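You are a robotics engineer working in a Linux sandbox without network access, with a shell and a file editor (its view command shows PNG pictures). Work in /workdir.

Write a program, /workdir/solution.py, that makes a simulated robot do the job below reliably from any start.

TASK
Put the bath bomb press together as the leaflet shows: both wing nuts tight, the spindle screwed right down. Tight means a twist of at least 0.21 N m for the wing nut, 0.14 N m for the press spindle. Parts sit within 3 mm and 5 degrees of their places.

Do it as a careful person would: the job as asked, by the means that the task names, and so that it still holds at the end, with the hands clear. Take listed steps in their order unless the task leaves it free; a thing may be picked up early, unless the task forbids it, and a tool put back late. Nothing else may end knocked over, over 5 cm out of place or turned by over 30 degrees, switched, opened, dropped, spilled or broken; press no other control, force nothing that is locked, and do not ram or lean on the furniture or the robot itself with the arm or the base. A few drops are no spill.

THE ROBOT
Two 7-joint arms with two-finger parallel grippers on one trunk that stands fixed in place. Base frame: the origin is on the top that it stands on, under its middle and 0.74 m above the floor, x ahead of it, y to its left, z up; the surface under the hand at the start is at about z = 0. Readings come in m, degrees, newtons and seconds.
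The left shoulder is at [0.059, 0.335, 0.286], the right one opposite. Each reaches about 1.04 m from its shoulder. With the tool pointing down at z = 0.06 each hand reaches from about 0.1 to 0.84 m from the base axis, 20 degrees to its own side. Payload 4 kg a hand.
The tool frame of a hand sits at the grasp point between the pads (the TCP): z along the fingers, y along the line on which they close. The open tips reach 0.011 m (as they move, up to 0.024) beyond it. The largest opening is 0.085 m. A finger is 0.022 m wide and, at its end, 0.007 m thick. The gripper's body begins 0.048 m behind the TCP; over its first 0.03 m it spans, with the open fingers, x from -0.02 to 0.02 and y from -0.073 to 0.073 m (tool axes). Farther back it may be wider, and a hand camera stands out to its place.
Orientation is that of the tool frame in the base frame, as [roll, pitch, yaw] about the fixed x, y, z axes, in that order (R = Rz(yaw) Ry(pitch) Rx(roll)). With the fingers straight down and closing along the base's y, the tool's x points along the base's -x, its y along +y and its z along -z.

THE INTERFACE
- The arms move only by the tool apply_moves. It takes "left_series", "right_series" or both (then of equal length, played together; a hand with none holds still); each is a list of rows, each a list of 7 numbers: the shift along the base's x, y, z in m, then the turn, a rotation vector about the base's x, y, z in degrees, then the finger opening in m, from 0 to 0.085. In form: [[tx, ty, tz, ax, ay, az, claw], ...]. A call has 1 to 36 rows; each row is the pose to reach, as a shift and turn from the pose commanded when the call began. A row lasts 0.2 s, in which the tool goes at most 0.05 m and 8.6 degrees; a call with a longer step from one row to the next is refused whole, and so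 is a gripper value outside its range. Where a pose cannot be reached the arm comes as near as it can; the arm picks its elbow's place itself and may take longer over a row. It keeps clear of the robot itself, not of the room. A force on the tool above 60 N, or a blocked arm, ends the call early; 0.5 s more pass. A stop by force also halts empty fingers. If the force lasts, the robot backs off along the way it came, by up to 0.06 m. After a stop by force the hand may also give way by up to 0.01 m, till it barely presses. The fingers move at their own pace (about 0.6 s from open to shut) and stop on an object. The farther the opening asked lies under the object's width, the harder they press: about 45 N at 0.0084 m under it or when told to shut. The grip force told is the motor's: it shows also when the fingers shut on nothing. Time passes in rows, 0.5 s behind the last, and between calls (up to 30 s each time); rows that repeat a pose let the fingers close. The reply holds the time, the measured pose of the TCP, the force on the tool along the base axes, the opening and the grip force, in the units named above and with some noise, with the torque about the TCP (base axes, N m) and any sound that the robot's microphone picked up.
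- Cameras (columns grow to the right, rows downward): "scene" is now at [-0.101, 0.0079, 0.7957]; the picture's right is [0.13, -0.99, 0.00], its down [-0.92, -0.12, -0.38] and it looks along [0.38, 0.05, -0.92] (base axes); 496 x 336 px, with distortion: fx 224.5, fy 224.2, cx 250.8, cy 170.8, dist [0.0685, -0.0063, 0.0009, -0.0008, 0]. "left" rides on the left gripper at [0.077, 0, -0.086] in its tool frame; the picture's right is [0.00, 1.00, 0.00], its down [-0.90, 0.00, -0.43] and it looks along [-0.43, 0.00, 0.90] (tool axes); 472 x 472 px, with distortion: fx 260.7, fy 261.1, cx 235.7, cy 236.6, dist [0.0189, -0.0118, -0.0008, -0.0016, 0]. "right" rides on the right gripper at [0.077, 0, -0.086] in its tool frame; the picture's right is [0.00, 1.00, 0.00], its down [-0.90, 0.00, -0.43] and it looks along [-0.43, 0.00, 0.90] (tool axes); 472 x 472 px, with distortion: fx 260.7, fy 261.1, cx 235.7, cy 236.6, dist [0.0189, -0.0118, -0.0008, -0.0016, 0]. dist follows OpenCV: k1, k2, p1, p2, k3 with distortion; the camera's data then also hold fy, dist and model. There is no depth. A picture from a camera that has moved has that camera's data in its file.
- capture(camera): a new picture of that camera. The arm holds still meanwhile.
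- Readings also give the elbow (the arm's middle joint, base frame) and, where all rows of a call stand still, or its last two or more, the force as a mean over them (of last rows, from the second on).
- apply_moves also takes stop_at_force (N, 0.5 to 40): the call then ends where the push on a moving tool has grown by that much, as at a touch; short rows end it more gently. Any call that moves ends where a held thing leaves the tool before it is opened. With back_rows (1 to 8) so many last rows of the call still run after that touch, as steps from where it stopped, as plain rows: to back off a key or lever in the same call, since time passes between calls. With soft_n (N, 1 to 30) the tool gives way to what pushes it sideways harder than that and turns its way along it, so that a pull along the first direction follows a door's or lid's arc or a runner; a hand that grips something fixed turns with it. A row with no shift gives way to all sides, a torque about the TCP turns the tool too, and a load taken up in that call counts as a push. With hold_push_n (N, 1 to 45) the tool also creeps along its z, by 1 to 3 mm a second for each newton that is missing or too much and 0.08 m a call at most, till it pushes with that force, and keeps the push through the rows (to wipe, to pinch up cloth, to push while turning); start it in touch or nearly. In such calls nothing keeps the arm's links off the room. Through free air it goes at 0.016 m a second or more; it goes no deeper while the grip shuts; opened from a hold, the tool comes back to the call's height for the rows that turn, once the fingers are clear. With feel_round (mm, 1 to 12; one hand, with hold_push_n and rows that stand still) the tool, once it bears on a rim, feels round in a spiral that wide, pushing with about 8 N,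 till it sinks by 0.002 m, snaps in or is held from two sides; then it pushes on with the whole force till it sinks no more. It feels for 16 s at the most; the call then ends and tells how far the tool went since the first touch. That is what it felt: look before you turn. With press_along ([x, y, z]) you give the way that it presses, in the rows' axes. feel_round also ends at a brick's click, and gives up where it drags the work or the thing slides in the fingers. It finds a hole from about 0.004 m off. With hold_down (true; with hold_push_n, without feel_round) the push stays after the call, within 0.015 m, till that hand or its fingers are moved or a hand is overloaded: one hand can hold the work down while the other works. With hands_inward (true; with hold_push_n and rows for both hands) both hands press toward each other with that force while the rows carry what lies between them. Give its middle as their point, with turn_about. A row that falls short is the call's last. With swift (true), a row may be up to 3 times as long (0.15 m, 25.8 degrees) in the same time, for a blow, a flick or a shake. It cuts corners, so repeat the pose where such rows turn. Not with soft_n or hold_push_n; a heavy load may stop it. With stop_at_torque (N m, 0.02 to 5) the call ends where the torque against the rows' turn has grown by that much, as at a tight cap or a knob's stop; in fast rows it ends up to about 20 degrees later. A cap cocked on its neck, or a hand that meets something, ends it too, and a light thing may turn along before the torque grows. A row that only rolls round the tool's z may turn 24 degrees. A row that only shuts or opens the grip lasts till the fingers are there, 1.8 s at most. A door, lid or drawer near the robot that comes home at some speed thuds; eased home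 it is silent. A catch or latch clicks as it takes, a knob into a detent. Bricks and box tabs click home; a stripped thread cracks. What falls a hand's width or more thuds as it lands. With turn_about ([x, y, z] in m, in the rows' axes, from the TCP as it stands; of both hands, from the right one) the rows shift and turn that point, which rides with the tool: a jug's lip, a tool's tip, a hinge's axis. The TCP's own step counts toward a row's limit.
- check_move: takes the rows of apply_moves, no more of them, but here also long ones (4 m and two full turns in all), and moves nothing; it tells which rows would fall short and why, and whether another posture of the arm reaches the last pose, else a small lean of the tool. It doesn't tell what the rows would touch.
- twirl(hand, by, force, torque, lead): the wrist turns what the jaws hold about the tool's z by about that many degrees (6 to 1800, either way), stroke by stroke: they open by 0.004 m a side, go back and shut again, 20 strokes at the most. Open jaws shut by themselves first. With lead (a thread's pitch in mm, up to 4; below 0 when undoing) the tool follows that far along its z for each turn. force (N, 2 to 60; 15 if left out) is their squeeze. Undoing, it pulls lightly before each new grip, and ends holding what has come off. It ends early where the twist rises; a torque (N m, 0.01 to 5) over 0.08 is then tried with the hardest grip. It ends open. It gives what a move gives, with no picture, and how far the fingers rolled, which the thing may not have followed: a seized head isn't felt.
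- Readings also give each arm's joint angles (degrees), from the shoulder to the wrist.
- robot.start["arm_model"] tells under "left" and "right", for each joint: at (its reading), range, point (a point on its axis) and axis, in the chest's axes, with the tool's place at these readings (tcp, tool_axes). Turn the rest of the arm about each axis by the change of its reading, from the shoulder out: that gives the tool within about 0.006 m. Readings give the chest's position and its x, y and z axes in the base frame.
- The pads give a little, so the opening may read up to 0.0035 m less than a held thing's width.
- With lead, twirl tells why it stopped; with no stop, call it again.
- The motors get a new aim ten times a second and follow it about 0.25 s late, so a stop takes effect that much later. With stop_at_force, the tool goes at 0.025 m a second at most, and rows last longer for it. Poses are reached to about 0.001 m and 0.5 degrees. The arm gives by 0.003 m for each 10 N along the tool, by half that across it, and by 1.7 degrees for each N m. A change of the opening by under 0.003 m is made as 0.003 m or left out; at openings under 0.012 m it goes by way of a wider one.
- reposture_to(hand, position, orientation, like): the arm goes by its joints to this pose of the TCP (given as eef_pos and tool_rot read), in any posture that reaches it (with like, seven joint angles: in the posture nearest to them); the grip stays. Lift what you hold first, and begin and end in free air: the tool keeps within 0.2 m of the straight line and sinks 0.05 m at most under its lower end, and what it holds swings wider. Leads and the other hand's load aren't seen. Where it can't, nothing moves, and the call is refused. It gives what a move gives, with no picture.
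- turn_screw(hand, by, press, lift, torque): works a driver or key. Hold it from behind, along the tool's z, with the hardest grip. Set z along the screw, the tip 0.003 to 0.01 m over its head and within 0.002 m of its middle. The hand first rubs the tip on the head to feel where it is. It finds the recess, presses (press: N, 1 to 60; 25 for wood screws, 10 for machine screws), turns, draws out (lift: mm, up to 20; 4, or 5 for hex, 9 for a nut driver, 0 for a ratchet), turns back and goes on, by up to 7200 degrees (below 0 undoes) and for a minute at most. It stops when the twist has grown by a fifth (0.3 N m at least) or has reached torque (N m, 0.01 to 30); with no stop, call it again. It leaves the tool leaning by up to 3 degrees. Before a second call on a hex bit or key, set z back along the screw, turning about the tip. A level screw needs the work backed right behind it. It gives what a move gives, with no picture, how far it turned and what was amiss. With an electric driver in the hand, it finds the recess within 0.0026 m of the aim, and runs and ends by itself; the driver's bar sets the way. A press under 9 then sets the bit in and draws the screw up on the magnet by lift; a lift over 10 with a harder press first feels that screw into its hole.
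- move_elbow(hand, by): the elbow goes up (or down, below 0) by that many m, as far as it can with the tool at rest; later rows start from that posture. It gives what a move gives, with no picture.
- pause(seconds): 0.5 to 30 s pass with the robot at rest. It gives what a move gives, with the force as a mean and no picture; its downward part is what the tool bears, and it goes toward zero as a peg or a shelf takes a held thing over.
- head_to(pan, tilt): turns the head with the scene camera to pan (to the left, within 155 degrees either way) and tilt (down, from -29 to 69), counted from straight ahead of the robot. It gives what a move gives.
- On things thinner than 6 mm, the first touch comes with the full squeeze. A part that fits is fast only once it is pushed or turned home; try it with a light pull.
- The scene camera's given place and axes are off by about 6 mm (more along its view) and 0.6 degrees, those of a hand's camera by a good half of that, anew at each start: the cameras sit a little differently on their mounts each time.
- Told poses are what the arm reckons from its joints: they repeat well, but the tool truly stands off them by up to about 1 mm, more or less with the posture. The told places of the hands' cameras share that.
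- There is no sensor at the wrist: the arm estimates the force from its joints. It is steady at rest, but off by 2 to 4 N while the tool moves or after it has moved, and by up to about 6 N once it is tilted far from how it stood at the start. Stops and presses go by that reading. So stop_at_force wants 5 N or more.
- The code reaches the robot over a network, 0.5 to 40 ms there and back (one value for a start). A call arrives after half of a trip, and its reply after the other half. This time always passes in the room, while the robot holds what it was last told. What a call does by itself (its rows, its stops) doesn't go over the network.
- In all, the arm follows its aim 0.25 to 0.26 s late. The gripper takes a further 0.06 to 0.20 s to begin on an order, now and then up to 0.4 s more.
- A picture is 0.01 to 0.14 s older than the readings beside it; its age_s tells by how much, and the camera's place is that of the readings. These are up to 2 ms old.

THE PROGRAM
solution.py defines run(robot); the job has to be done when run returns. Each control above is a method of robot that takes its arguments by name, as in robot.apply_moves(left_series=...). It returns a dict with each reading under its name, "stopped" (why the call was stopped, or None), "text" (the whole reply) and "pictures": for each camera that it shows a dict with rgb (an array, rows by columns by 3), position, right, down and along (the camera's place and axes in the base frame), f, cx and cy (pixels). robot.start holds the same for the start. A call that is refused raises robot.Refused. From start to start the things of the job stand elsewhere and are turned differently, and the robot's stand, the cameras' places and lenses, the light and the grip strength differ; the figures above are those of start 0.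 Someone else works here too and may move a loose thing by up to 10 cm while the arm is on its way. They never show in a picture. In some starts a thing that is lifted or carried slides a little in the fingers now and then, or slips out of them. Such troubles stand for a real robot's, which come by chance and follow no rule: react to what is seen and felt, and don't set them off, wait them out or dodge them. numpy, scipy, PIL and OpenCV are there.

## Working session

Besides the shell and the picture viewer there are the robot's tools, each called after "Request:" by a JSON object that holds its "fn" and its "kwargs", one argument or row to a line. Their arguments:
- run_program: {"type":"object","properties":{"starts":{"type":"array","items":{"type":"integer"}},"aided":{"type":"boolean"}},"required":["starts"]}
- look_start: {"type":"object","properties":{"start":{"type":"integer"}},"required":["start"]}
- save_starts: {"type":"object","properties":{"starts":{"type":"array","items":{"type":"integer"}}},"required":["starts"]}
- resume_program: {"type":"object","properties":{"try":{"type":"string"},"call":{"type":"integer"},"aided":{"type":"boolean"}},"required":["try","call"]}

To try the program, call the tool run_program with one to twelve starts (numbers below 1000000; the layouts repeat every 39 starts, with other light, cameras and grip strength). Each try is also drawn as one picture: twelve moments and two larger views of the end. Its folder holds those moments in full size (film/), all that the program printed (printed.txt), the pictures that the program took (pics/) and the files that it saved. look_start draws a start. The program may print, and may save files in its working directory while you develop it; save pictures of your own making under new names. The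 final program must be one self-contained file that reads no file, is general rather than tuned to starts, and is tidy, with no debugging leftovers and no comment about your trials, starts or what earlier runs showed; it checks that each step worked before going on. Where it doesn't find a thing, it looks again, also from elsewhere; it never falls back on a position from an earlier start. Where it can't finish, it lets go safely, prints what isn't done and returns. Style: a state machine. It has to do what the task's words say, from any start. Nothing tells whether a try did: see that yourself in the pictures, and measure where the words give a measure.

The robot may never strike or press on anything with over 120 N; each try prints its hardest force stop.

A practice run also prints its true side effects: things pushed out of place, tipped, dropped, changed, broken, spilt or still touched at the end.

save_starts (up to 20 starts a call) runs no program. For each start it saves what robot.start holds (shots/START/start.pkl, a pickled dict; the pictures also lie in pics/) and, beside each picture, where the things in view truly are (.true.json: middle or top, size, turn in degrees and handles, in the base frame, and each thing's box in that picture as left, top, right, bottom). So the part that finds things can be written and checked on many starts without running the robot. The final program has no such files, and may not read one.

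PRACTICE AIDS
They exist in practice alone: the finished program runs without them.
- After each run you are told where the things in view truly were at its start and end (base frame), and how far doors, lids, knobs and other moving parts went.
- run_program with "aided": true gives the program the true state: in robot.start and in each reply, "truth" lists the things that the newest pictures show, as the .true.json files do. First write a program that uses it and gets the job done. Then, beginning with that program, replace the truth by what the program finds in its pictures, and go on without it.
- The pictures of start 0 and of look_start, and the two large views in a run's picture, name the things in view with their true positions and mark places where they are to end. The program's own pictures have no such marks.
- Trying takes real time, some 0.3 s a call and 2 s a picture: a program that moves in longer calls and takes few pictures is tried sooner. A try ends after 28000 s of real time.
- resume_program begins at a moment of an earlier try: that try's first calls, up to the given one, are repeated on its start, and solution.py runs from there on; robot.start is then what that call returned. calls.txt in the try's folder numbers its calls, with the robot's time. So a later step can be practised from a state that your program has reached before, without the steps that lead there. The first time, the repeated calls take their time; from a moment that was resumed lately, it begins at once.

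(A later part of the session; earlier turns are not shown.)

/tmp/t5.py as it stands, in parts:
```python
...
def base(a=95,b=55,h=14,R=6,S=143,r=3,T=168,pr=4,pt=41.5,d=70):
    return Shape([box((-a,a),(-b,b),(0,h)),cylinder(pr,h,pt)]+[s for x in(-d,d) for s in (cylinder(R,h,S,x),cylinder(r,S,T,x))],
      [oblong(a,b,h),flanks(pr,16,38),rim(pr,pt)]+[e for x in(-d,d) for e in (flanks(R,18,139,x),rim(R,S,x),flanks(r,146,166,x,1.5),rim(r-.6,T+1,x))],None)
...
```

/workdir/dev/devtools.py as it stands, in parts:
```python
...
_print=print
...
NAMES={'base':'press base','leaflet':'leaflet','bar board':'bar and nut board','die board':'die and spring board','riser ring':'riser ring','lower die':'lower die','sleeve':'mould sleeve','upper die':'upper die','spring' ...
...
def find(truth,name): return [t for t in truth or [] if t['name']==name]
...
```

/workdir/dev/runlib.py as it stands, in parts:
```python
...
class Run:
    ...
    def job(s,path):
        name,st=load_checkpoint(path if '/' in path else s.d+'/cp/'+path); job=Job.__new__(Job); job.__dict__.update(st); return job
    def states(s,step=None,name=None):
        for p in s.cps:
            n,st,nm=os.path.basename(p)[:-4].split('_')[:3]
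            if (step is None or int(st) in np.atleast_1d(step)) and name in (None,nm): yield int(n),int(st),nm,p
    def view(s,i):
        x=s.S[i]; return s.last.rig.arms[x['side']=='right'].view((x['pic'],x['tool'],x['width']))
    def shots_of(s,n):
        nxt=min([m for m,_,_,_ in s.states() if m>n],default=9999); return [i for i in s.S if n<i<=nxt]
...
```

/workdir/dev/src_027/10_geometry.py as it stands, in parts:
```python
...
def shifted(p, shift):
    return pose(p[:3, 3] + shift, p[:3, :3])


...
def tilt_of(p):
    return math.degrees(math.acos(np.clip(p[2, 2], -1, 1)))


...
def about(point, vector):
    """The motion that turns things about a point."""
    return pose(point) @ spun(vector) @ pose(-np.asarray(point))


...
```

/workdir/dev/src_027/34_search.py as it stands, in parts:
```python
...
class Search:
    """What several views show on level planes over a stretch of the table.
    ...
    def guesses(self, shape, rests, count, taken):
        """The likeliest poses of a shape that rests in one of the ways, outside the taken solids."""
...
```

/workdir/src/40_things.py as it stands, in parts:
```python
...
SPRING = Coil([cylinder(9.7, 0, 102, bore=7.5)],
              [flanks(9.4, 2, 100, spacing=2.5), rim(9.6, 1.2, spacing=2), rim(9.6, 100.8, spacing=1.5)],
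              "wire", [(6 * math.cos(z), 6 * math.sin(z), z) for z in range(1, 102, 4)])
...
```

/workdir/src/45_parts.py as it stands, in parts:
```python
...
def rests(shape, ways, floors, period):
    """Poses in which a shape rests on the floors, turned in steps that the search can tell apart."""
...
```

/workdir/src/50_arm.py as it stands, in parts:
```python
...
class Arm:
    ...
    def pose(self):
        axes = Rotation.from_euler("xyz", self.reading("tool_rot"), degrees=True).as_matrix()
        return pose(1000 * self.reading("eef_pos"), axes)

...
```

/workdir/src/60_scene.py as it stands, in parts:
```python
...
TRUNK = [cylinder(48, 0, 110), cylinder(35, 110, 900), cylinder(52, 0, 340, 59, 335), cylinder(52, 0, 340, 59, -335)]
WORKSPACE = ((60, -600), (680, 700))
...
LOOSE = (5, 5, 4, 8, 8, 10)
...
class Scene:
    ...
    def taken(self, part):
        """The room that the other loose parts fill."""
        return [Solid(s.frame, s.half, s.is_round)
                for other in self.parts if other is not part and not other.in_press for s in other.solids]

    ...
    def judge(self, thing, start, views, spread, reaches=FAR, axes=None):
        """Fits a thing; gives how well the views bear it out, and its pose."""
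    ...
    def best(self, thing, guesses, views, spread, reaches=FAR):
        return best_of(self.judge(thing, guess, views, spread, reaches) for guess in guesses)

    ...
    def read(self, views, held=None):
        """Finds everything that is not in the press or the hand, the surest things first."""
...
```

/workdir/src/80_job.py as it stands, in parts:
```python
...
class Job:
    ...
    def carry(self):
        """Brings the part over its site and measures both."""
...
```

```bash
cd /workdir && cat src/70_plans.py && cat dev/offs.py && cat dev/build.py
```

```text
# ---------------------------------------------------------------- planning grasps

LEAST_GAP = 3.5
MOST_LEAN = 62.0
STANDOFF = 75.0
MEETING = (390, 0, 330)  # where one hand passes a nut to the other
WING_OPENING, DRAG_OPENING = 16.0, 28.0
KEEP_OFF = [cylinder(70, 0, 360, 59, y) for y in (335, -335)]  # the robot lets no hand this near a shoulder
STROKE = 180  # how far a screw is turned from one grip to the next


class Site(typing.NamedTuple):
    """Where a part may be set down: poses in the frame of a thing, each with a cost."""
    anchor: Thing
    places: list
    costs: np.ndarray = 0.0
    depth: float = 0.0  # how far the part slides down into its place
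    lean: float = MOST_LEAN  # how far the hand may lean there
    screwed: bool = False  # whether the hand has to turn the part there
    in_press: bool = False

    def least_costs(self, held):
        leans = np.degrees(np.arccos(np.clip(-np.array(self.places)[:, 2, :3] @ held[2, :3], -1, 1)))
        return self.costs + lean_cost(leans) + 100 * (leans > self.lean)


class Grasps(typing.NamedTuple):
    """Tool poses that take a part in the same way."""
    cost: float
    width: float
    spare: float  # how far the tool may be raised
    pose: np.ndarray  # the part's
    tools: list


class Plan(typing.NamedTuple):
    cost: float
    arm: Arm
    grasps: Grasps
    tool: np.ndarray
    opening: float
    site: Site

    @property
    def held(self):
        return inverse(self.tool) @ self.grasps.pose


def backed(tool, distance):
    return tool @ pose(-Z * distance)


def lean_of(tool):
    return 180 - tilt_of(tool)


def lean_cost(lean):
    return lean / 6 + (lean / 30) ** 2


def set_on(shape, spot, lie):
    """The pose in which a shape, turned as lie, rests on a level spot with its middle over it."""
    return spot @ shifted(lie, -np.r_[carry(lie, shape.middle)[:2], carry(lie, shape.skin)[:, 2].min()])


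def spins(p, step):
    return [p @ spun(Z * spin) for spin in np.arange(0, 360, step)]


def crowding(arm, tools, opening, solids):
    """A cost for how tight it is for the hand and the joints at the poses, the last the deepest."""
    solids, gap = solids + KEEP_OFF, 18.0
    slack = arm.slack(tools, solids)
    if slack < 0:
        return math.inf
    for tool in (shifted(tools[-1], 10 * Z), *tools[:-1]):
        gap = hand_gap(tool, opening, solids, gap)
        if gap < LEAST_GAP:
            return math.inf
    if hand_gap(tools[-1], opening, solids, LEAST_GAP) < LEAST_GAP - 0.1:
        return math.inf
    return ((18 - gap) / 6) ** 2 + (max(0.0, 25 - slack) / 14) ** 2


def berths(arm, held, width, site, solids, indifference=0.0):
    """The cost and index of each place of a site at which the hand has room, the cheapest first."""
    places = [site.anchor.pose @ place for place in site.places]
    tools, now = [place @ inverse(held) for place in places], arm.pose
    queue = [(cost + (3 - np.trace(tool[:3, :3] @ now[:3, :3].T)) / 7, index, False)
             for index, (cost, tool) in enumerate(zip(site.least_costs(held), tools))]
    heapq.heapify(queue)
    while queue:
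        cost, index, checked = heapq.heappop(queue)
        if checked:
            yield cost + indifference, index
            continue
        tool = tools[index]
        above = shifted(tool, Z * (site.depth + 45))
        way = [above, shifted(tool, Z * (site.depth / 2 + 10)), backed(tool, 35), tool]
        if site.screwed:
            way = [*(about(places[index][:3, 3], -Z * by) @ tool for by in range(STROKE + 10, 0, -30)), above, tool]
        cost += crowding(arm, way, width + 10, solids) if lean_of(tool) < site.lean + 25 else math.inf
        if cost < math.inf:
            heapq.heappush(queue, (cost - indifference, index, True))


def pick_poses(part, p, grip, pitch):
    """Tool poses that take a part at pose p from above or from a slant, with level fingers if it lies."""
    lying = 45 < tilt_of(p) < 135
    for yaw in (0, 180) if lying and not part.kind.period else grip.yaws:
        tool = p @ grip.tool(yaw, pitch)
        if abs(tool[2, 1]) < 0.45:
            if lying:
                level = swing_onto(tool[:3, 1], unit(tool[:3, 1] * [1, 1, 0]))
                lower = abs(tool[2, 1]) * grip.width / 2
                tool = shifted(about(carry(p, Z * grip.height), turn_of(level)) @ tool, -Z * lower)
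            if lean_of(tool) < MOST_LEAN:
                yield tool


def pinches(tips, across, width):
    """The two upright tool poses whose fingertips close on a point along a direction."""
    yaw = math.degrees(math.atan2(across[1], across[0]))
    return [backed(pose(tips, pointing_down(yaw + side)), tip_reach(width)) for side in (90, -90)]


def is_lying_nut(name, p):
    return name == "wing nut" and tilt_of(p) > 45


def true_grasps(part):
    """Grasps that leave a part's fitting faces free."""
    poses = [part.pose]
    if part.kind.flips and tilt_of(part.pose) > 60:
        poses.append(part.pose @ about(part.shape.middle, X * 180))
    for p, (rank, grip), pitch in itertools.product(poses, enumerate(part.kind.grips), np.arange(-172.5, 181, 7.5)):
        tools = list(pick_poses(part, p, grip, pitch))
        if tools:
            yield Grasps(2 * rank + lean_cost(min(map(lean_of, tools))), grip.width, grip.spare, p, tools)


def hub_grasps(part):
    """Grasps on the two faces of a lying nut's hub, over its wings; best so that one wing is left free."""
    level = part.pose @ spun(Z * 180 * (part.pose[2, 1] < 0))
    for offset, pitch in itertools.product((7, -7, 3.5, -3.5, 0), (0, 9, -9, 18, -18)):
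        tips = level @ pose(Z * HUB / 2, turn(Z * pitch)) @ pose((offset, 2, 0), turn(X * 90))
        tool = backed(tips, tip_reach(HUB))
        if lean_of(tool) < MOST_LEAN:
            yield Grasps(12 * (abs(offset) < 7) + abs(pitch) / 4, HUB, 1.5, part.pose, [tool, tool @ spun(Z * 180)])


def wing_grasps(part):
    """Grasps on the faces of a standing nut's wings, which need no room beside its hub."""
    tools = pinches(carry(part.pose, Z * (HUB + 1.5)), part.pose[:3, 1], WING_THICKNESS)
    yield Grasps(6, WING_THICKNESS, 2.5, part.pose, tools)


def meeting(giver):
    """The pose of the hand that takes a nut over from the given one."""
    return pose(MEETING, turn(X * 20 * giver.outward) @ pointing_down(0))


def wing_hold(giver, held):
    """A tool pose, in the frame of a nut held by its hub, on the faces of the free wing; or None."""
    hand = [solid.at(inverse(held)) for solid in finger_solids(HUB) + BODY_SOLIDS]
    tips = pose((7, 0, 14.5), turn(Y * 35)) @ pose(X * 11, pointing_down(0))
    for side, spin in itertools.product((0, 180), repeat=2):
        hold = spun(Z * side) @ backed(tips, tip_reach(WING_THICKNESS)) @ spun(Z * spin)
        offer = meeting(giver) @ inverse(held @ hold)
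        if offer[1, 2] * giver.outward < 0 and hand_gap(hold, WING_OPENING, hand) > 2.5:
            return hold
    return None


def rough_grasps(part):
    """Grasps from above across any two facing sides of a part, good for moving it as it lies."""
    for yaw, offset in itertools.product(range(0, 180, 15), range(-30, 31, 5)):
        frame = pose(part.middle, pointing_down(yaw)) @ pose(X * offset)
        points = carry(inverse(frame) @ part.pose, part.shape.skin)
        points = points[np.abs(points[:, 0]) < 11.5]
        if len(points) < len(part.shape.skin) / 12:
            continue
        low, high = points[:, 1].min(), points[:, 1].max()
        a, b = points[points[:, 1] < low + 1.2], points[points[:, 1] > high - 1.2]
        askew = np.maximum(np.maximum(a.min(0) - b.max(0), b.min(0) - a.max(0)), 0)[::2].max() / (high - low)
        on_edge = min(a[:, 0].max(), b[:, 0].max(), -a[:, 0].min(), -b[:, 0].min()) < -8
        if 8 < high - low < 66 and askew < 0.3 and not on_edge:
            tips = max(a[:, 2].min(), b[:, 2].min()) + 10
            for lean in (0, 12, -12):
                tool = backed(frame @ pose((0, (low + high) / 2, tips), turn(Y * lean)), tip_reach(high - low))
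                yield Grasps(abs(offset) / 6 + 15 * askew + lean_cost(abs(lean)), high - low, 8, part.pose,
                             [tool, tool @ spun(Z * 180)])


def best_pick(arm, shape, grasps, solids):
    """Of tool poses round a part, the one with the most room: its cost, itself and the opening."""
    best, own = (math.inf, None, None), shape.at(grasps.pose)
    for tool in sorted(grasps.tools, key=lambda tool: apart(tool, arm.pose)[1]):
        least, raised = apart(tool, arm.pose)[1] / 400, 0.0
        if least >= best[0] or arm.slack([tool]) < 0:
            continue
        while raised <= grasps.spare:
            lack = LEAST_GAP - min(hand_gap(shifted(tool, Z * raised), grasps.width, solids, LEAST_GAP),
                                   hand_gap(shifted(tool, Z * raised), grasps.width + 5.5, own, LEAST_GAP + 1) - 0.6)
            if lack < 0.05:
                break
            raised += max(lack, 0.2)
        else:
            continue
        tool = shifted(tool, Z * raised)
        way = [shifted(tool, 60 * Z), backed(tool, STANDOFF), backed(tool, 40), tool]
        for extra, room in ((0.0, 16), (1.5, 9), (4.0, 5.5)):
            cost = least + extra + 6 * raised / grasps.spare
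            if cost < best[0]:
                cost += crowding(arm, way, grasps.width + room, solids)
                best = min(best, (cost, tool, grasps.width + room), key=lambda b: b[0])
    return best


def plan_grasp(arms, part, choices, site, solids):
    """The cheapest of the grasps that also lets the part be set down at the site; or None."""
    options = []
    for grasps in choices:
        at_site = min(site.least_costs(inverse(tool) @ grasps.pose).min() for tool in grasps.tools[:3])
        for arm in arms if at_site < 100 else ():
            far = max(0.0, np.linalg.norm((grasps.pose[:3, 3] - arm.chain.shoulder)[:2]) - 400) / 80
            options.append((grasps.cost + far, at_site, arm, grasps))
    best = Plan(math.inf, *[None] * 5)
    for least, at_site, arm, grasps in sorted(options, key=lambda option: option[0] + option[1]):
        if least + at_site + 2 >= best.cost:
            break
        cost, tool, opening = best_pick(arm, part.shape, grasps, solids)
        if least + cost + at_site + 1 < best.cost:
            cost += next(berths(arm, inverse(tool) @ grasps.pose, grasps.width, site, solids, 2.0), [math.inf])[0]
            best = min(best, Plan(least + cost, arm, grasps, tool, opening, site), key=lambda plan: plan.cost)
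    return best if best.cost < 100 else None


def plan_push(arms, part, solids):
    """An arm and two poses between which its shut fingers shove a part to where it has more room; or None."""
    skin, options = carry(part.pose, part.shape.skin), []
    upright = [solid for solid in solids if solid.bounds[5] > skin[:, 2].min() + 2.5]
    for yaw, length in itertools.product(range(0, 360, 20), (25, 45)):
        way = turn(Z * yaw) @ X
        gaps = [clearance(skin + way * length * share, upright) for share in (0, 0.3, 0.6, 1)]
        if min(gaps[1:]) >= min(gaps[0], 2) and gaps[-1] > 8:
            room = clearance((part.middle + way * length)[None], TRUNK, 130)
            options.append((length / 5 - gaps[-1] - room / 2, yaw, length, way))
    for _, yaw, length, way in sorted(options, key=lambda option: option[0]):
        ahead, aside = (skin - part.middle) @ way, (skin - part.middle) @ cross(Z, way)
        for height in np.arange(skin[:, 2].min() + 2, skin[:, 2].max() - 3):
            touched = (np.abs(aside) < 9) & (skin[:, 2] > height + 2)
            if not touched.any():
                break
            tips = part.middle * [1, 1, 0] + Z * height + way * (ahead[touched].min() - 7.5)
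            for arm, spin, lean in itertools.product(arms, (90, -90), (0, 15, -15)):
                tool = backed(pose(tips, pointing_down(yaw + spin) @ turn(Y * lean)), tip_reach(0) + abs(lean) / 5)
                start, end = shifted(tool, -way * 5), shifted(tool, way * length)
                way_in = [shifted(start, 70 * Z), start]
                if (min(hand_gap(p, 0, solids) for p in (start, tool, end)) >= LEAST_GAP + 1
                        and crowding(arm, way_in, 0, solids + part.solids) < math.inf and arm.slack([start, end]) >= 0):
                    return arm, start, end
    return None


def plan_drag(arms, scene, thing, points, room, holds):
    """An arm and two poses between which it draws a thing by one of the holds, so that points
    of it get room from the robot; or None."""
    foot, solids = thing.solids[0].skin(10), scene.solids(thing)
    fixed = [*TRUNK, *(solid for other in scene.fixtures if other is not thing for solid in other.solids)]
    shifts = [shift for length in (15, 25, 33, 40) for shift in circle(length, 0, 24)
              if clearance(foot + shift, fixed) > 2]
    shifts.sort(key=lambda shift: np.linalg.norm(shift) / 20 - clearance(points + shift, TRUNK, room))
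    for shift in shifts[:8]:
        options = [(crowding(arm, [backed(start, 100), start], DRAG_OPENING, solids + thing.solids)
                    + crowding(arm, [shifted(start, shift)], DRAG_OPENING, [TABLE, *fixed]), arm, start)
                   for arm in arms for start in holds]
        cost, arm, start = min(options, key=lambda option: option[0])
        if cost < math.inf:
            return arm, start, shifted(start, shift)
    return None


def plan_base_drag(arms, scene):
    """Draws the base by its pin, if it stands too near the robot for a hand to turn over its posts."""
    base, solids, nut = scene.base.pose, scene.solids(scene.base), KINDS["wing nut"]
    held = inverse(nut.grips[0].tool(0, 0))
    if all(any(next(berths(arm, held, 34, press_site(scene, nut, x), solids), None) for arm in arms) for x in POSTS):
        return None
    holds = [tool for across in circle(1, 0, 24)[:12] for tool in pinches(carry(base, Z * 23), across, 8)]
    return plan_drag(arms, scene, scene.base, carry(base, [(x, 0, BAR_TOP) for x in POSTS]), 125, holds)


def plan_board_drag(arms, scene, part):
    """Draws the bar board by a rail, if a part on it lies too near the robot for a hand."""
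    board, middle = scene.bar_board, part.middle[None]
    if board.pose is None or clearance(middle, board.solids[1:3], 60) > 50 or clearance(middle, TRUNK, 120) > 100:
        return None
    holds = [tool for x in RAILS for y in range(-75, 22, 5)
             for tool in pinches(carry(board.pose, (x, y, BOARD_TOP + 3)), board.pose[:3, 0], 10)]
    return plan_drag(arms, scene, board, middle, 103, holds)


def in_sight(arm, tool, point, solids):
    eye = carry(tool, arm.mount[:3, 3])
    return clearance(np.linspace(eye, point + 30 * unit(eye - point), 20), solids, 8) > 5


def lookouts(arm, part, solids):
    """Poses from which the hand's camera sees a part, each from another side; a spring's turns show best aslant."""
    point, options, sights = part.middle, [], []

    def sight(tool):
        return unit(carry(tool, arm.mount[:3, 3]) - point)

    def serves(tool):
        return (all(sight(tool) @ other < 0.87 for other in sights) and arm.slack([tool], solids) > 3
                and hand_gap(tool, FULL_OPENING, solids) > 20 and in_sight(arm, tool, point, solids))

    for yaw, lean, distance in itertools.product(range(0, 360, 30), (0, 20, -20, 40, -40), (85, 125, 180)):
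        tool = backed(pose(point, pointing_down(yaw) @ turn(Y * lean)), distance)
        end_on = part.shape is SPRING and abs(sight(tool) @ part.pose[:3, 2]) > 0.8
        options.append((distance / 30 + abs(lean) / 15 + 4 * end_on, tool))
    while True:
        options.sort(key=lambda option: option[0] + arm.effort(arm.pose, option[1]) / 90)
        tool = next((tool for _, tool in options if serves(tool)), None)
        if tool is None:
            return
        sights.append(sight(tool))
        yield tool


def vantage(arm, tool, point, opening, solids, load=None):
    """A pose from which the camera sees a point from another side than it does from the given one."""
    for lift, swing in itertools.product((0, 40, 90, 150), (65, -65, 40, -40, 100, -100)):
        p = shifted(about(point, Z * swing) @ tool, Z * lift)
        if (arm.slack([p, tool], solids) >= 0 and hand_gap(p, opening, solids) >= 18
                and in_sight(arm, p, point, solids) and (load is None or clearance(carry(p, load), solids) > 10)):
            return p
    return shifted(tool, 70 * Z)


def free_spots(scene, part, near, arm):
    """Places on the table or a board, with room round them and in easy reach."""
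    boards = [board.solids[0] for board in (scene.bar_board, scene.die_board) if board.pose is not None]
    across = [thing.middle[1] for thing in (scene.bar_board, scene.base, scene.die_board) if thing.pose is not None]
    xs, ys = np.arange(160, 540, 20), np.arange(min(across) - 170, max(across) + 140, 20)
    grid, need = np.stack(np.meshgrid(xs, ys, [0.0]), -1).reshape(-1, 3), part.shape.radius + 14
    for board in boards:
        grid[(np.abs(board.local(grid)) < board.half - need)[:, :2].all(1), 2] = BOARD_TOP
    solids = [*scene.standing(part), scene.wall]
    room = np.min([np.where(solid.bounds[5] > grid[:, 2] + 4, solid.distance(grid + 4 * Z), 70) for solid in solids], 0)
    reach = np.linalg.norm((grid - arm.chain.shoulder)[:, :2], axis=1)
    merit = np.minimum(room, 70) - np.linalg.norm(grid - near, axis=1) / 8 - np.maximum(320 - reach, 0)
    merit[(room < need) | (reach < 285) | (reach > 600)] = -math.inf
    spots = []
    while len(spots) < 3 and merit.max() > -math.inf:
        spots.append(grid[merit.argmax()])
        merit[np.linalg.norm(grid - spots[-1], axis=1) < 80] = -math.inf
    return spots


# ---------------------------------------------------------------- where parts are set down

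def press_site(scene, kind, x):
    """A part's place in the press; for a screw, where its thread starts."""
    height = kind.thread.start if kind.thread else kind.seat + kind.drop
    site = Site(scene.base, spins(pose((x, 0, height)), kind.period or 20), depth=kind.entry - height, in_press=True)
    if kind.thread:
        return site._replace(places=spins(pose((x, 0, height)), 15), lean=4, screwed=True)
    return site


def thread_site(part):
    """For a part that is on its thread already: where the strokes may begin, its present turn lying within them."""
    return Site(part, [spun(Z * spin) for spin in range(0, STROKE - 15, 15)], lean=8, screwed=True, in_press=True)


def block_site(scene):
    """The spindle's block, in which a lying spindle is stood up, to be taken anew from above."""
    return Site(scene.bar_board, spins(pose((*BLOCK, BLOCK_TOP - 32)), 20), depth=32)


def table_site(scene, part, p, spots, righting=False):
    """Where a part at pose p is laid clear: as it lies, or righted. A nut is laid flat; what is upside down,
    on its side."""
    lies = [] if righting else [(pose(axes=p[:3, :3]), 8 if tilt_of(p) < 35 else 30)]
    if is_lying_nut(part.name, p):
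        lies = [(lie, 0) for lie in spins(spun(X * 87), 180)]
    elif tilt_of(p) > 120:
        lies += [(lie, 0) for lie in spins(spun(X * 90), 30)]
    elif part.name != "spindle":
        lies.append((pose(), 0))
    ways = [(set_on(part.shape, turned, lie), cost + np.linalg.norm(spot - p[:3, 3]) / 60)
            for spot in spots for turned in spins(pose(spot), 30) for lie, cost in lies]
    return Site(scene.table, [place for place, _ in ways], np.array([cost for _, cost in ways])) if ways else None
exec(open('/workdir/dev/runlib.py').read())
names=['riser ring','lower die','sleeve','upper die']
M={n:[] for n in names}; F={n:[] for n in names}; E=[]
for pat in [a for a in sys.argv[1:] if a[0]!='-']:
  for d in sorted(glob.glob(f'/workdir/runs/{pat}*')):
    R=Run(d.split('/')[-1]); o=[]
    def rel(name,lo,hi):
        v=[]
        for i in R.S:
            if lo<i<=hi:
                a,b=find(R.S[i]['truth'],NAMES[name]),find(R.S[i]['truth'],'press base')
                if a and b: v.append(1000*(np.array(a[0]['centre'])-b[0]['centre'])[:2])
        return v[-1] if v else np.array([np.nan]*2)
    for st,name in enumerate(names):
        L=list(R.states(st,'advance'))
        if not L: continue
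        n,_,_,p=L[0]; job=R.job(p); m=(job.part.middle-job.scene.base.pose[:3,3])[:2]
        t=rel(name,n-8,n); f=rel(name,n,9999); M[name].append(np.linalg.norm(t)); F[name].append(np.linalg.norm(f)); E.append(m-t)
        o.append(f'{name[:3]} m{m[0]:.1f},{m[1]:.1f} t{t[0]:.0f},{t[1]:.0f} f{f[0]:.0f},{f[1]:.0f}')
    if '-v' in sys.argv: _print(d.split('/')[-1][9:],' | '.join(o))
for n in names: _print(n,'after step rms %.2f max %.1f; final rms %.2f max %.1f'%(np.sqrt(np.nanmean(np.square(M[n]))),np.nanmax(M[n]),np.sqrt(np.nanmean(np.square(F[n]))),np.nanmax(F[n])))
E=np.array(E).reshape(-1,4,2); _print('measure err rms per axis',np.sqrt(np.nanmean(E**2,axis=0)).round(2).tolist())
import sys,glob,re
parts=[open(f).read() for f in sorted(glob.glob('/workdir/src/*.py'))]
src='\n\n'.join(parts)
if len(sys.argv)>1:
    src+='\n\n'+open('/workdir/dev/devtools.py').read()
    for f in sys.argv[1:]:
        src+='\n\n'+(open(f).read() if f.endswith('.py') else f)
else:
    hooks='''    def enter(self, state):
        return state()

    def note(self, *words):
        pass

'''
    assert hooks in src
    src=src.replace(hooks,'').replace('state = self.enter(state)','state = state()')
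    src='\n'.join(l for l in src.split('\n') if not l.strip().startswith('self.note('))
    assert 'note(' not in src and 'enter(' not in src
compile(src,'solution.py','exec')
open('/workdir/solution.py','w').write(src)
```

```bash
cd /workdir && cat dev/runlib.py | head -80 && cat dev/auto.py && python3 dev/ev.py 030_start42 | cut -c1-200 | head -40
```

```text
# dev: views of a finished run, by call number, with the job's checkpoints
exec(open('/workdir/dev/load.py').read())
class Run:
    def __init__(s,name):
        s.d=f'/workdir/runs/{name}'; s.S={x['i']:x for x in shots(s.d+'/log.pkl')}
        s.cps=sorted(glob.glob(s.d+'/cp/*.pkl')); s.last=s.job(s.cps[-1])
    def job(s,path):
        name,st=load_checkpoint(path if '/' in path else s.d+'/cp/'+path); job=Job.__new__(Job); job.__dict__.update(st); return job
    def states(s,step=None,name=None):
        for p in s.cps:
            n,st,nm=os.path.basename(p)[:-4].split('_')[:3]
            if (step is None or int(st) in np.atleast_1d(step)) and name in (None,nm): yield int(n),int(st),nm,p
    def view(s,i):
        x=s.S[i]; return s.last.rig.arms[x['side']=='right'].view((x['pic'],x['tool'],x['width']))
    def shots_of(s,n):
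        nxt=min([m for m,_,_,_ in s.states() if m>n],default=9999); return [i for i in s.S if n<i<=nxt]
    def true(s,i,name,near):
        T=find(s.S[i]['truth'],NAMES[name]); 
        return min(T,key=lambda t:np.linalg.norm(1000*np.array(t['centre'])-near)) if T else None
def run(robot):
    import glob
    path=None
    if robot.start['time_s']>0:
        for f in sorted(glob.glob('/workdir/runs/*/dev.txt')):
            for l in open(f):
                w=l.replace('[','').replace(']','').split()
                if l.startswith("[") and "t=" in l and abs(float(w[1][2:])-robot.start['time_s'])<3:
                    p=f'{os.path.dirname(f)}/cp/{int(w[0]):04d}_{w[3]}_{w[4]}.pkl'
                    if os.path.exists(p) and path is None:
                        r=load_checkpoint(p)[1]['rig'].readings
                        if all(np.allclose(r[k],robot.start[k],atol=.0006) for k in('left_eef_pos','right_eef_pos')): path=p
        print('resuming',path); assert path
    job,state=dev_job(robot,resume=path); job.most=45; dev_loop(job,state)
== 030_start42 [1164 t=2027 cpu=314] 11 finish spindle states [16, 9, 9, 9, 38, 12, 9, 9, 29, 16, 15, 2]
   146:2ins felt; 210:4car SLIP; 210:4car!the left arm did not arrive; 214:4sur; 269:4car SLIP; 269:4car!the left arm did not arrive; 273:4sur; 313:4loc seen0.03; 313:4loc seen0.05; 327:4loc seen0.05;
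   8scr:15 52/-0.1/T0.2 14/-0.2/T0.4 11/-0.2/T0.54 | 9scr:14 180/-0.0/T0.03 52/-0.1/T0.31 9/-0.2/T0.52 | 10scr:14 150/0.4/T0.03 179/-0.5/T0.19 0/-0.5/T0.96
```

```bash
cd /workdir && cat dev/tboards.py; sed -n 1,60p src/30_vision.py | grep -n "class Shape" ; grep -n "class Shape" -A32 src/30_vision.py
```

```text
exec(open('/workdir/dev/runlib.py').read())
new='-n' in sys.argv
for pat in [a for a in sys.argv[1:] if a[0]!='-']:
  for d in sorted(glob.glob(f'/workdir/runs/{pat}*')):
    R=Run(d.split('/')[-1]); o=[]; cps=list(R.states()); last=None
    for k,(n,st,nm,p) in enumerate(cps):
        if nm!='survey': continue
        ids=R.shots_of(n)
        if len(ids)<6: continue
        nxt=[c for c in cps if c[0]>=ids[-1]][0]; sc=R.job(nxt[3]).scene
        if new:
            job=R.job(p); sc=job.scene
            if last: sc.bar_board.pose,sc.die_board.pose=last
            sc.read([R.view(i) for i in ids], job.part if job.held is not None else None); last=sc.bar_board.pose,sc.die_board.pose
        w=''
        for b in (sc.bar_board,sc.die_board):
            T=[t for i in ids for t in find(R.S[i]['truth'],NAMES[b.name])]
            if b.pose is None: w+=' None'; continue
            T=T[-1]; e=np.linalg.norm((b.middle-1000*np.array(T['centre']))[:2]); y=wrap(yaw_of(b.pose)-T.get('yaw',T.get('turn')))
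            if e>4 or abs(y)>3: w+=f' {b.name[:3]} {e:.0f}mm {y:.0f}deg'
        o.append(f'{n}:{w or "ok"}')
    _print(d.split('/')[-1],*o,flush=True)
157:class Shape:
158-    """A thing's solids, the edges that show in a picture, its colour and points that have it."""
159-
160-    def __init__(self, solids, edges, hue=None, marks=()):
161-        self.solids, self.edges = solids, np.concatenate(edges)
162-        self.hue, self.marks = hue, np.array(marks, float)
163-
164-    def at(self, p):
165-        return [solid.at(p) for solid in self.solids]
166-
167-    @functools.cached_property
168-    def skin(self):
169-        return np.concatenate([solid.skin(np.clip(solid.half.max() / 4, 2, 6)) for solid in self.solids])
170-
171-    @functools.cached_property
172-    def middle(self):
173-        bounds = np.array([solid.bounds for solid in self.solids])
174-        return (bounds[:, :3].min(0) + bounds[:, 3:].max(0)) / 2
175-
176-    @functools.cached_property
177-    def radius(self):
178-        return np.linalg.norm(self.skin - self.middle, axis=1).max()
179-
180-    def plan(self, p):
181-        """Points and tangents of the level edges that show from above."""
182-        points, tangents = carry(p, self.edges[:, :3]), self.edges[:, 3:6] @ p[:3, :3].T
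183-        points += self.edges[:, 6:] * unit(cross(tangents, Z))
184-        seen = np.abs(tangents[:, 2]) < 0.6
185-        for solid in self.at(p):
186-            seen[seen] = solid.distance(points[seen] + 3 * Z) > 0.3
187-        keep = np.unique(np.linspace(0, seen.sum() - 1, 60).astype(int))
188-        return points[seen][keep], tangents[seen][keep]
189-
```

```bash
cd /workdir && cat > /tmp/q.py <<'E'
exec(open('/workdir/dev/runlib.py').read())
R=Run('030_start42')
for n,st,nm,p in R.states([4,5]):
    if nm in('locate','choose','survey','verify','advance','approach'):
        j=R.job(p); sp=[q for q in j.scene.parts if q.name=='spring']
        _print(n,st,nm,[(None if q.pose is None else (np.round(q.middle).astype(int).tolist(),round(tilt_of(q.pose))),q.in_press,q is j.part) for q in sp], round(j.merit,2))
_print(j.scene.base.pose[:3,3], j.scene.leaflet.middle)
E
python3 /tmp/q.py
```

```text
196 4 choose [(([363, 406, 61], 1), False, False), (([381, 480, 57], 3), False, False)] 0.38
196 4 locate [(([363, 406, 61], 1), False, True), (([381, 480, 57], 3), False, False)] 0.38
202 4 approach [(([362, 405, 59], 0), False, True), (([381, 480, 57], 3), False, False)] 0.69
214 4 survey [(None, False, True), (([381, 480, 57], 3), False, False)] 0.69
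254 4 choose [(([380, 479, 57], 1), False, True), (None, False, False)] 0.69
254 4 locate [(([380, 479, 57], 1), False, True), (None, False, False)] 0.69
260 4 approach [(([379, 478, 59], 0), False, True), (None, False, False)] 0.72
273 4 survey [(None, False, True), (None, False, False)] 0.72
313 4 choose [(([559, 153, 57], 3), False, True), (([559, 165, 50], 1), False, False)] 0.72
313 4 locate [(([559, 153, 57], 3), False, False), (([559, 165, 50], 1), False, True)] 0.72
327 4 choose [(([559, 153, 57], 3), False, False), (None, False, True)] 0.05
327 4 locate [(([559, 153, 57], 3), False, True), (None, False, False)] 0.05
344 4 choose [(None, False, True), (None, False, False)] 0.02
345 4 survey [(None, False, True), (None, False, False)] 0.02
379 4 choose [(None, False, True), (None, False, False)] 0.02
380 4 survey [(None, False, True), (None, False, False)] 0.02
420 4 choose [(None, False, True), (None, False, False)] 0.02
421 4 survey [(None, False, True), (None, False, False)] 0.02
461 4 choose [(([558, 154, 59], 2), False, True), (([380, 180, 8], 88), False, False)] 0.02
461 4 locate [(([558, 154, 59], 2), False, True), (([380, 180, 8], 88), False, False)] 0.02
477 4 choose [(None, False, True), (([380, 180, 8], 88), False, False)] 0.03
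477 4 locate [(None, False, False), (([380, 180, 8], 88), False, True)] 0.03
485 4 approach [(None, False, False), (([381, 181, 10], 90), False, True)] 0.46
510 4 verify [(None, False, False), (([193, 112, 65], 0), False, True)] 0.46
516 4 advance [(None, False, False), (([194, 111, 66], 1), True, True)] 0.46
516 5 choose [(None, False, False), (([194, 111, 66], 1), True, True)] 0.46
517 5 survey [(None, False, False), (([194, 111, 66], 1), True, True)] 0.46
551 5 choose [(([236, 281, 4], 90), False, False), (([194, 111, 67], 0), True, True)] 0.46
551 5 locate [(([236, 281, 4], 90), False, True), (([194, 111, 67], 0), True, False)] 0.46
557 5 approach [(([233, 281, 9], 90), False, True), (([194, 111, 67], 0), True, False)] 0.67
583 5 verify [(([328, 149, 66], 0), False, True), (([193, 111, 66], 0), True, False)] 0.67
589 5 advance [(([328, 149, 67], 0), True, True), (([192, 111, 66], 0), True, False)] 0.67
[259.52 130.32  -0.85] [635.97 204.69 130.37]
```

```bash
cd /workdir && cat > /tmp/q.py <<'E'
exec(open('/workdir/dev/runlib.py').read())
R=Run('030_start42')
cps=list(R.states())
true=[R.job([p for n,st,nm,p in cps if n==m and nm=='approach'][0]).part.pose for m in (485,557)]
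for n,st,nm,p in R.states([4,5],'survey'):
    if n<270: continue
    ids=R.shots_of(n); job=R.job(p); sc=job.scene; V=[R.view(i) for i in ids]
    T={tuple(np.round(1000*np.array(t['centre'])).astype(int).tolist()) for i in ids for t in find(R.S[i]['truth'],NAMES['spring'])}
    part=[q for q in sc.parts if q.name=='spring' and not q.in_press][0]
    search=Search(V,*WORKSPACE,TRUNK+sc.leaflet.solids)
    kind=part.kind; taken=[*TRUNK,*sc.leaflet.solids,*sc.taken(part)]
    G=search.guesses(kind.shape,rests(kind.shape,[(90,0)],(0,8),0),8,taken)
    _print(n,T,[round(sc.judge(part,t,V,LOOSE)[0],2) for t in true])
    _print('   ',[(np.round(carry(g,SPRING.middle)[:2]).astype(int).tolist(),round(sc.judge(part,g,V,LOOSE)[0],2)) for g in G])
E
python3 /tmp/q.py
```

```text
273 {(381, 181, 10), (165, 179, 21)} [np.float64(0.34), np.float64(0.0)]
    [([168, 176], np.float64(0.29)), ([188, 164], np.float64(0.09)), ([380, 180], np.float64(0.33)), ([372, -232], np.float64(0.0)), ([248, 144], np.float64(0.0)), ([344, -288], np.float64(0.0)), ([400, 176], np.float64(0.01)), ([168, 156], np.float64(0.04))]
345 {(381, 181, 10), (165, 179, 21)} [np.float64(0.03), np.float64(0.0)]
    [([380, 180], np.float64(0.0)), ([180, 168], np.float64(0.0)), ([240, 136], np.float64(0.0)), ([164, 184], np.float64(0.03)), ([208, 164], np.float64(0.01)), ([392, 164], np.float64(0.23)), ([388, 212], np.float64(0.0)), ([336, 188], np.float64(0.0))]
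380 {(381, 181, 10), (165, 179, 21)} [np.float64(0.43), np.float64(0.0)]
    [([176, 172], np.float64(0.0)), ([328, 184], np.float64(0.0)), ([384, 176], np.float64(0.0)), ([392, 196], np.float64(0.0)), ([344, -244], np.float64(0.0)), ([300, -68], np.float64(0.04)), ([240, 140], np.float64(0.0)), ([372, -236], np.float64(0.0))]
421 {(381, 181, 10), (165, 179, 21)} [np.float64(0.41), np.float64(0.0)]
    [([176, 172], np.float64(0.27)), ([380, 180], np.float64(0.41)), ([188, 156], np.float64(0.05)), ([140, 200], np.float64(0.07)), ([248, 144], np.float64(0.0)), ([400, 192], np.float64(0.0)), ([364, 224], np.float64(0.0)), ([160, 184], np.float64(0.04))]
517 {(236, 281, 10), (193, 112, 67)} [np.float64(0.0), np.float64(0.37)]
    [([240, 280], np.float64(0.41)), ([240, 128], np.float64(0.0)), ([240, 256], np.float64(0.0)), ([344, -244], np.float64(0.0)), ([372, -232], np.float64(0.0)), ([224, 140], np.float64(0.0)), ([216, 116], np.float64(0.0)), ([260, 252], np.float64(0.0))]
```

```bash
cd /workdir && cat > /tmp/q.py <<'E'
exec(open('/workdir/dev/runlib.py').read())
import time
R=Run('030_start42')
cps=list(R.states())
true=[R.job([p for n,st,nm,p in cps if n==m and nm=='approach'][0]).part.pose for m in (485,557)]
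def d(p): return np.round(carry(p,SPRING.middle)).astype(int).tolist(), round(math.degrees(math.atan2(p[1,2],p[0,2]))%180), round(tilt_of(p))
_print(d(true[0]))
for n,st,nm,p in R.states([4],'survey'):
    if n<270: continue
    ids=R.shots_of(n); job=R.job(p); sc=job.scene; V=[R.view(i) for i in ids]
    part=[q for q in sc.parts if q.name=='spring' and not q.in_press][0]
    search=Search(V,*WORKSPACE,TRUNK+sc.leaflet.solids)
    kind=part.kind; taken=[*TRUNK,*sc.leaflet.solids,*sc.taken(part)]
    G=search.guesses(kind.shape,rests(kind.shape,[(90,0)],(0,8),0),3,taken)
    for g in G:
        t=time.time(); m,f=sc.judge(part,g,V,LOOSE); t=time.time()-t
        jolts, middle = np.random.default_rng(0).normal(size=(10, 2, 3)), carry(g, part.shape.middle)
        starts = [shifted(about(middle, spin * 300 / part.shape.radius) @ g, 3 * shift) for shift, spin in jolts]
        m2,f2=sc.best(part,starts,V,LOOSE)
        m3,f3=sc.best(part,[shifted(g,-Z*g[2,3]+Z*z) for z in(9.7,17.7)],V,LOOSE,(6,4,3,2,1.5))
        _print(n,d(g),round(m,2),d(f),'| jolt',round(m2,2),d(f2),'| z',round(m3,2),round(t,2))
E
python3 /tmp/q.py
```

```text
([381, 181, 10], 128, 90)
273 ([168, 176, 18], 140, 90) 0.29 ([169, 177, 18], 139, 83) | jolt 0.3 ([170, 177, 18], 141, 82) | z 0.31 0.18
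273 ([188, 164, 18], 150, 90) 0.09 ([191, 163, 19], 148, 91) | jolt 0.2 ([185, 166, 21], 142, 85) | z 0.09 0.18
273 ([380, 180, 10], 130, 90) 0.33 ([381, 180, 6], 128, 87) | jolt 0.44 ([381, 180, 7], 127, 88) | z 0.5 0.19
345 ([380, 180, 10], 130, 90) 0.0 ([382, 182, 1], 127, 92) | jolt 0.16 ([385, 182, 12], 130, 81) | z 0.0 0.16
345 ([180, 168, 10], 170, 90) 0.0 ([179, 169, 6], 171, 95) | jolt 0.04 ([186, 173, 11], 176, 88) | z 0.04 0.16
345 ([240, 136, 18], 160, 90) 0.0 ([239, 138, 16], 160, 88) | jolt 0.06 ([237, 138, 13], 158, 90) | z 0.0 0.15
380 ([176, 172, 10], 160, 90) 0.0 ([176, 170, 4], 160, 97) | jolt 0.03 ([176, 170, 7], 162, 91) | z 0.09 0.19
380 ([328, 184, 10], 30, 90) 0.0 ([325, 181, 10], 29, 92) | jolt 0.02 ([320, 183, 6], 29, 92) | z 0.0 0.18
380 ([384, 176, 10], 130, 90) 0.0 ([383, 180, 5], 128, 96) | jolt 0.36 ([381, 182, 6], 127, 92) | z 0.0 0.22
421 ([176, 172, 18], 140, 90) 0.27 ([178, 171, 20], 141, 87) | jolt 0.28 ([178, 171, 20], 141, 87) | z 0.26 0.16
421 ([380, 180, 10], 130, 90) 0.41 ([380, 180, 8], 127, 88) | jolt 0.42 ([380, 180, 8], 127, 89) | z 0.42 0.18
421 ([188, 156, 18], 160, 90) 0.05 ([189, 155, 19], 159, 87) | jolt 0.11 ([192, 160, 21], 164, 85) | z 0.04 0.16
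```

```bash
cd /workdir && sed -n 190,303p src/30_vision.py
```

```text
    def colour_match(self, p, views, others=()):
        """How well the views show the shape's hue at its marks."""
        marks, values = carry(p, self.marks), [np.zeros(1)]
        for view in views:
            seen = view.free(view.project(marks))
            for solid in others:
                seen[seen] = ~solid.hides(marks[seen], view.eye)
            values.append(sample(view.hue(self.hue), view.project(marks))[seen])
        return float(np.concatenate(values).mean())

    def outline(self, p, view, others=()):
        """Points and tangents of the edges that the view shows of the shape at pose p."""
        points, tangents = carry(p, self.edges[:, :3]), self.edges[:, 3:6] @ p[:3, :3].T
        radius = self.edges[:, 6:]
        toward = view.eye - points
        toward -= tangents * (toward * tangents).sum(1, keepdims=True)
        lean = np.abs(radius) / np.maximum(np.linalg.norm(toward, axis=1, keepdims=True), 1e-6)
        points = points + np.abs(radius) * np.minimum(lean, 1) * unit(toward)
        points += radius * np.sqrt(np.maximum(1 - lean ** 2, 0)) * cross(tangents, unit(toward))
        seen = (lean[:, 0] < 0.7) & view.within(view.project(points))
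        seen &= np.linalg.norm(cross(tangents, unit(view.eye - points)), axis=1) > 0.2
        for solids, slack in ((self.at(p), 0.35), (view.blinds, -1.0), (others, 0.35)):
            for solid in solids:
                seen[seen] = ~solid.hides(points[seen], view.eye, slack)
        return points[seen], tangents[seen]


class Coil(Shape):
    """A spring, which is told from other things by the even pitch of its turns."""

    PITCH, RADIUS = 7.14, 8.6
    HEIGHTS = np.arange(9, 93, 0.5)

    def colour_match(self, p, views, others=()):
        axis, window = carry(p, np.outer(self.HEIGHTS, Z)), np.hanning(len(self.HEIGHTS))
        scores, weights = [0.7], [0.25]
        for view in views:
            side = unit(cross(view.eye - axis, p[:3, 2]))
            front = cross(p[:3, 2], side)
            lines = view.project(np.stack([axis + self.RADIUS * (math.cos(a) * front + math.sin(a) * side)
                                           for a in np.radians((-60, -30, 0, 30, 60))]))
            seen = view.free(lines[2])
            for solid in others:
                seen[seen] = ~solid.hides((axis + self.RADIUS * front)[seen], view.eye)
            shades = np.log(sample(view.rgb, lines).mean(-1) + 0.1)
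            waves = (shades - cv2.blur(shades, (29, 1))) * np.exp(2j * np.pi * self.HEIGHTS / self.PITCH)
            depth = 2 * np.abs(waves @ (window * seen)).mean() / (window @ seen + 1)
            scale = np.linalg.norm(lines[2, -1] - lines[2, 0]) / np.ptp(self.HEIGHTS)
            scores.append(1.5 * ramp(depth, 0.015, max(0.03, 0.09 * scale - 0.01)))
            weights.append(ramp(scale, 0.45, 0.8) * ramp(seen.mean(), 0.4, 0.8))
        return super().colour_match(p, views, others) * np.average(scores, weights=weights)

    def overlaid(self, p, views):
        """A lying spring has no clean outline: the pose near p, its y level, that best covers the wire in the views."""
        def spread(sides, heights, weight):
            return [(0, y, z, weight / len(sides) / len(heights)) for y in sides for z in heights]

        along = range(3, 100, 8)
        probes = np.array(spread((-8, -4, 0, 4, 8), along, 3) + spread((-15, -12, 12, 15), along, -1.5)
                          + spread((-4, 4), (1, 4, 98, 101), 1) + spread((-4, 4), (-8, -4, 106, 110), -1))
        poses = [about(carry(p, self.middle), Z * yaw) @ p @ pose((0, side, slide))
                 for yaw in range(-14, 15, 2) for side in range(-6, 7) for slide in range(-20, 21, 2)]
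        points = np.array([carry(q, probes[:, :3]) for q in poses])
        cover = sum(np.where(view.free(pixels), sample(view.hue(self.hue), pixels), 0.5)
                    for view in views for pixels in [view.project(points)])
        return poses[np.argmax(cover @ probes[:, 3])]


class Fit(typing.NamedTuple):
    pose: np.ndarray
    support: float
    count: int


def pixel_rates(view, points, normals, centre):
    """How the points' pixels move along the normals with a shift and a turn about the centre."""
    pixels = view.project(points)
    shift = np.stack([((view.project(points + 0.1 * axis) - pixels) * normals).sum(1) / 0.1
                      for axis in (X, Y, Z)], 1)
    return np.c_[shift, np.radians(cross(points - centre, shift))]


def fit(shape, start, views, spread, reaches=(6, 4, 2.5, 1.5, 1.5), others=(), axes=None):
    """Draws a shape's edges onto the pictures' edges.

    spread tells how far the pose may stray from the start: three shifts and three turns,
    along the given axes. The fit's support is the share of the edges that were found.
    """
    frame = np.kron(np.eye(2), np.eye(3) if axes is None else axes)
    stiffness = frame @ np.diag(1 / np.square(spread)) @ frame.T
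    p, support, count = start, 0.0, 0
    for reach in reaches:
        rates, offsets, clarity = [], [], []
        for view in views:
            points, tangents = shape.outline(p, view, others)
            if len(points):
                pixels, normals = view.across(points, tangents)
                offset, clear = view.edge_near(pixels, normals, reach, shape.hue)
                rates.append(pixel_rates(view, points, normals, p[:3, 3]))
                offsets.append(offset)
                clarity.append(clear)
        if not rates:
            return Fit(p, 0.0, 0)
        rates, offsets, clarity = map(np.concatenate, (rates, offsets, clarity))
        strayed = np.r_[p[:3, 3] - start[:3, 3], turn_of(p[:3, :3] @ start[:3, :3].T)]
        change = np.zeros(6)
        for scale in (reach, reach / 2, reach / 3, reach / 3):
            weights = clarity / (1 + ((offsets - rates @ change) / scale) ** 2) / scale ** 2 / 4
            change = np.linalg.solve(rates.T @ (weights[:, None] * rates) + stiffness,
                                     rates.T @ (weights * offsets) - stiffness @ strayed)
        p = pose(p[:3, 3] + change[:3], turn(change[3:]) @ p[:3, :3])
        support = float(np.mean(clarity * np.exp(-0.5 * ((offsets - rates @ change) / 0.6) ** 2)))
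        count = len(offsets)
    return Fit(p, support, count)
```

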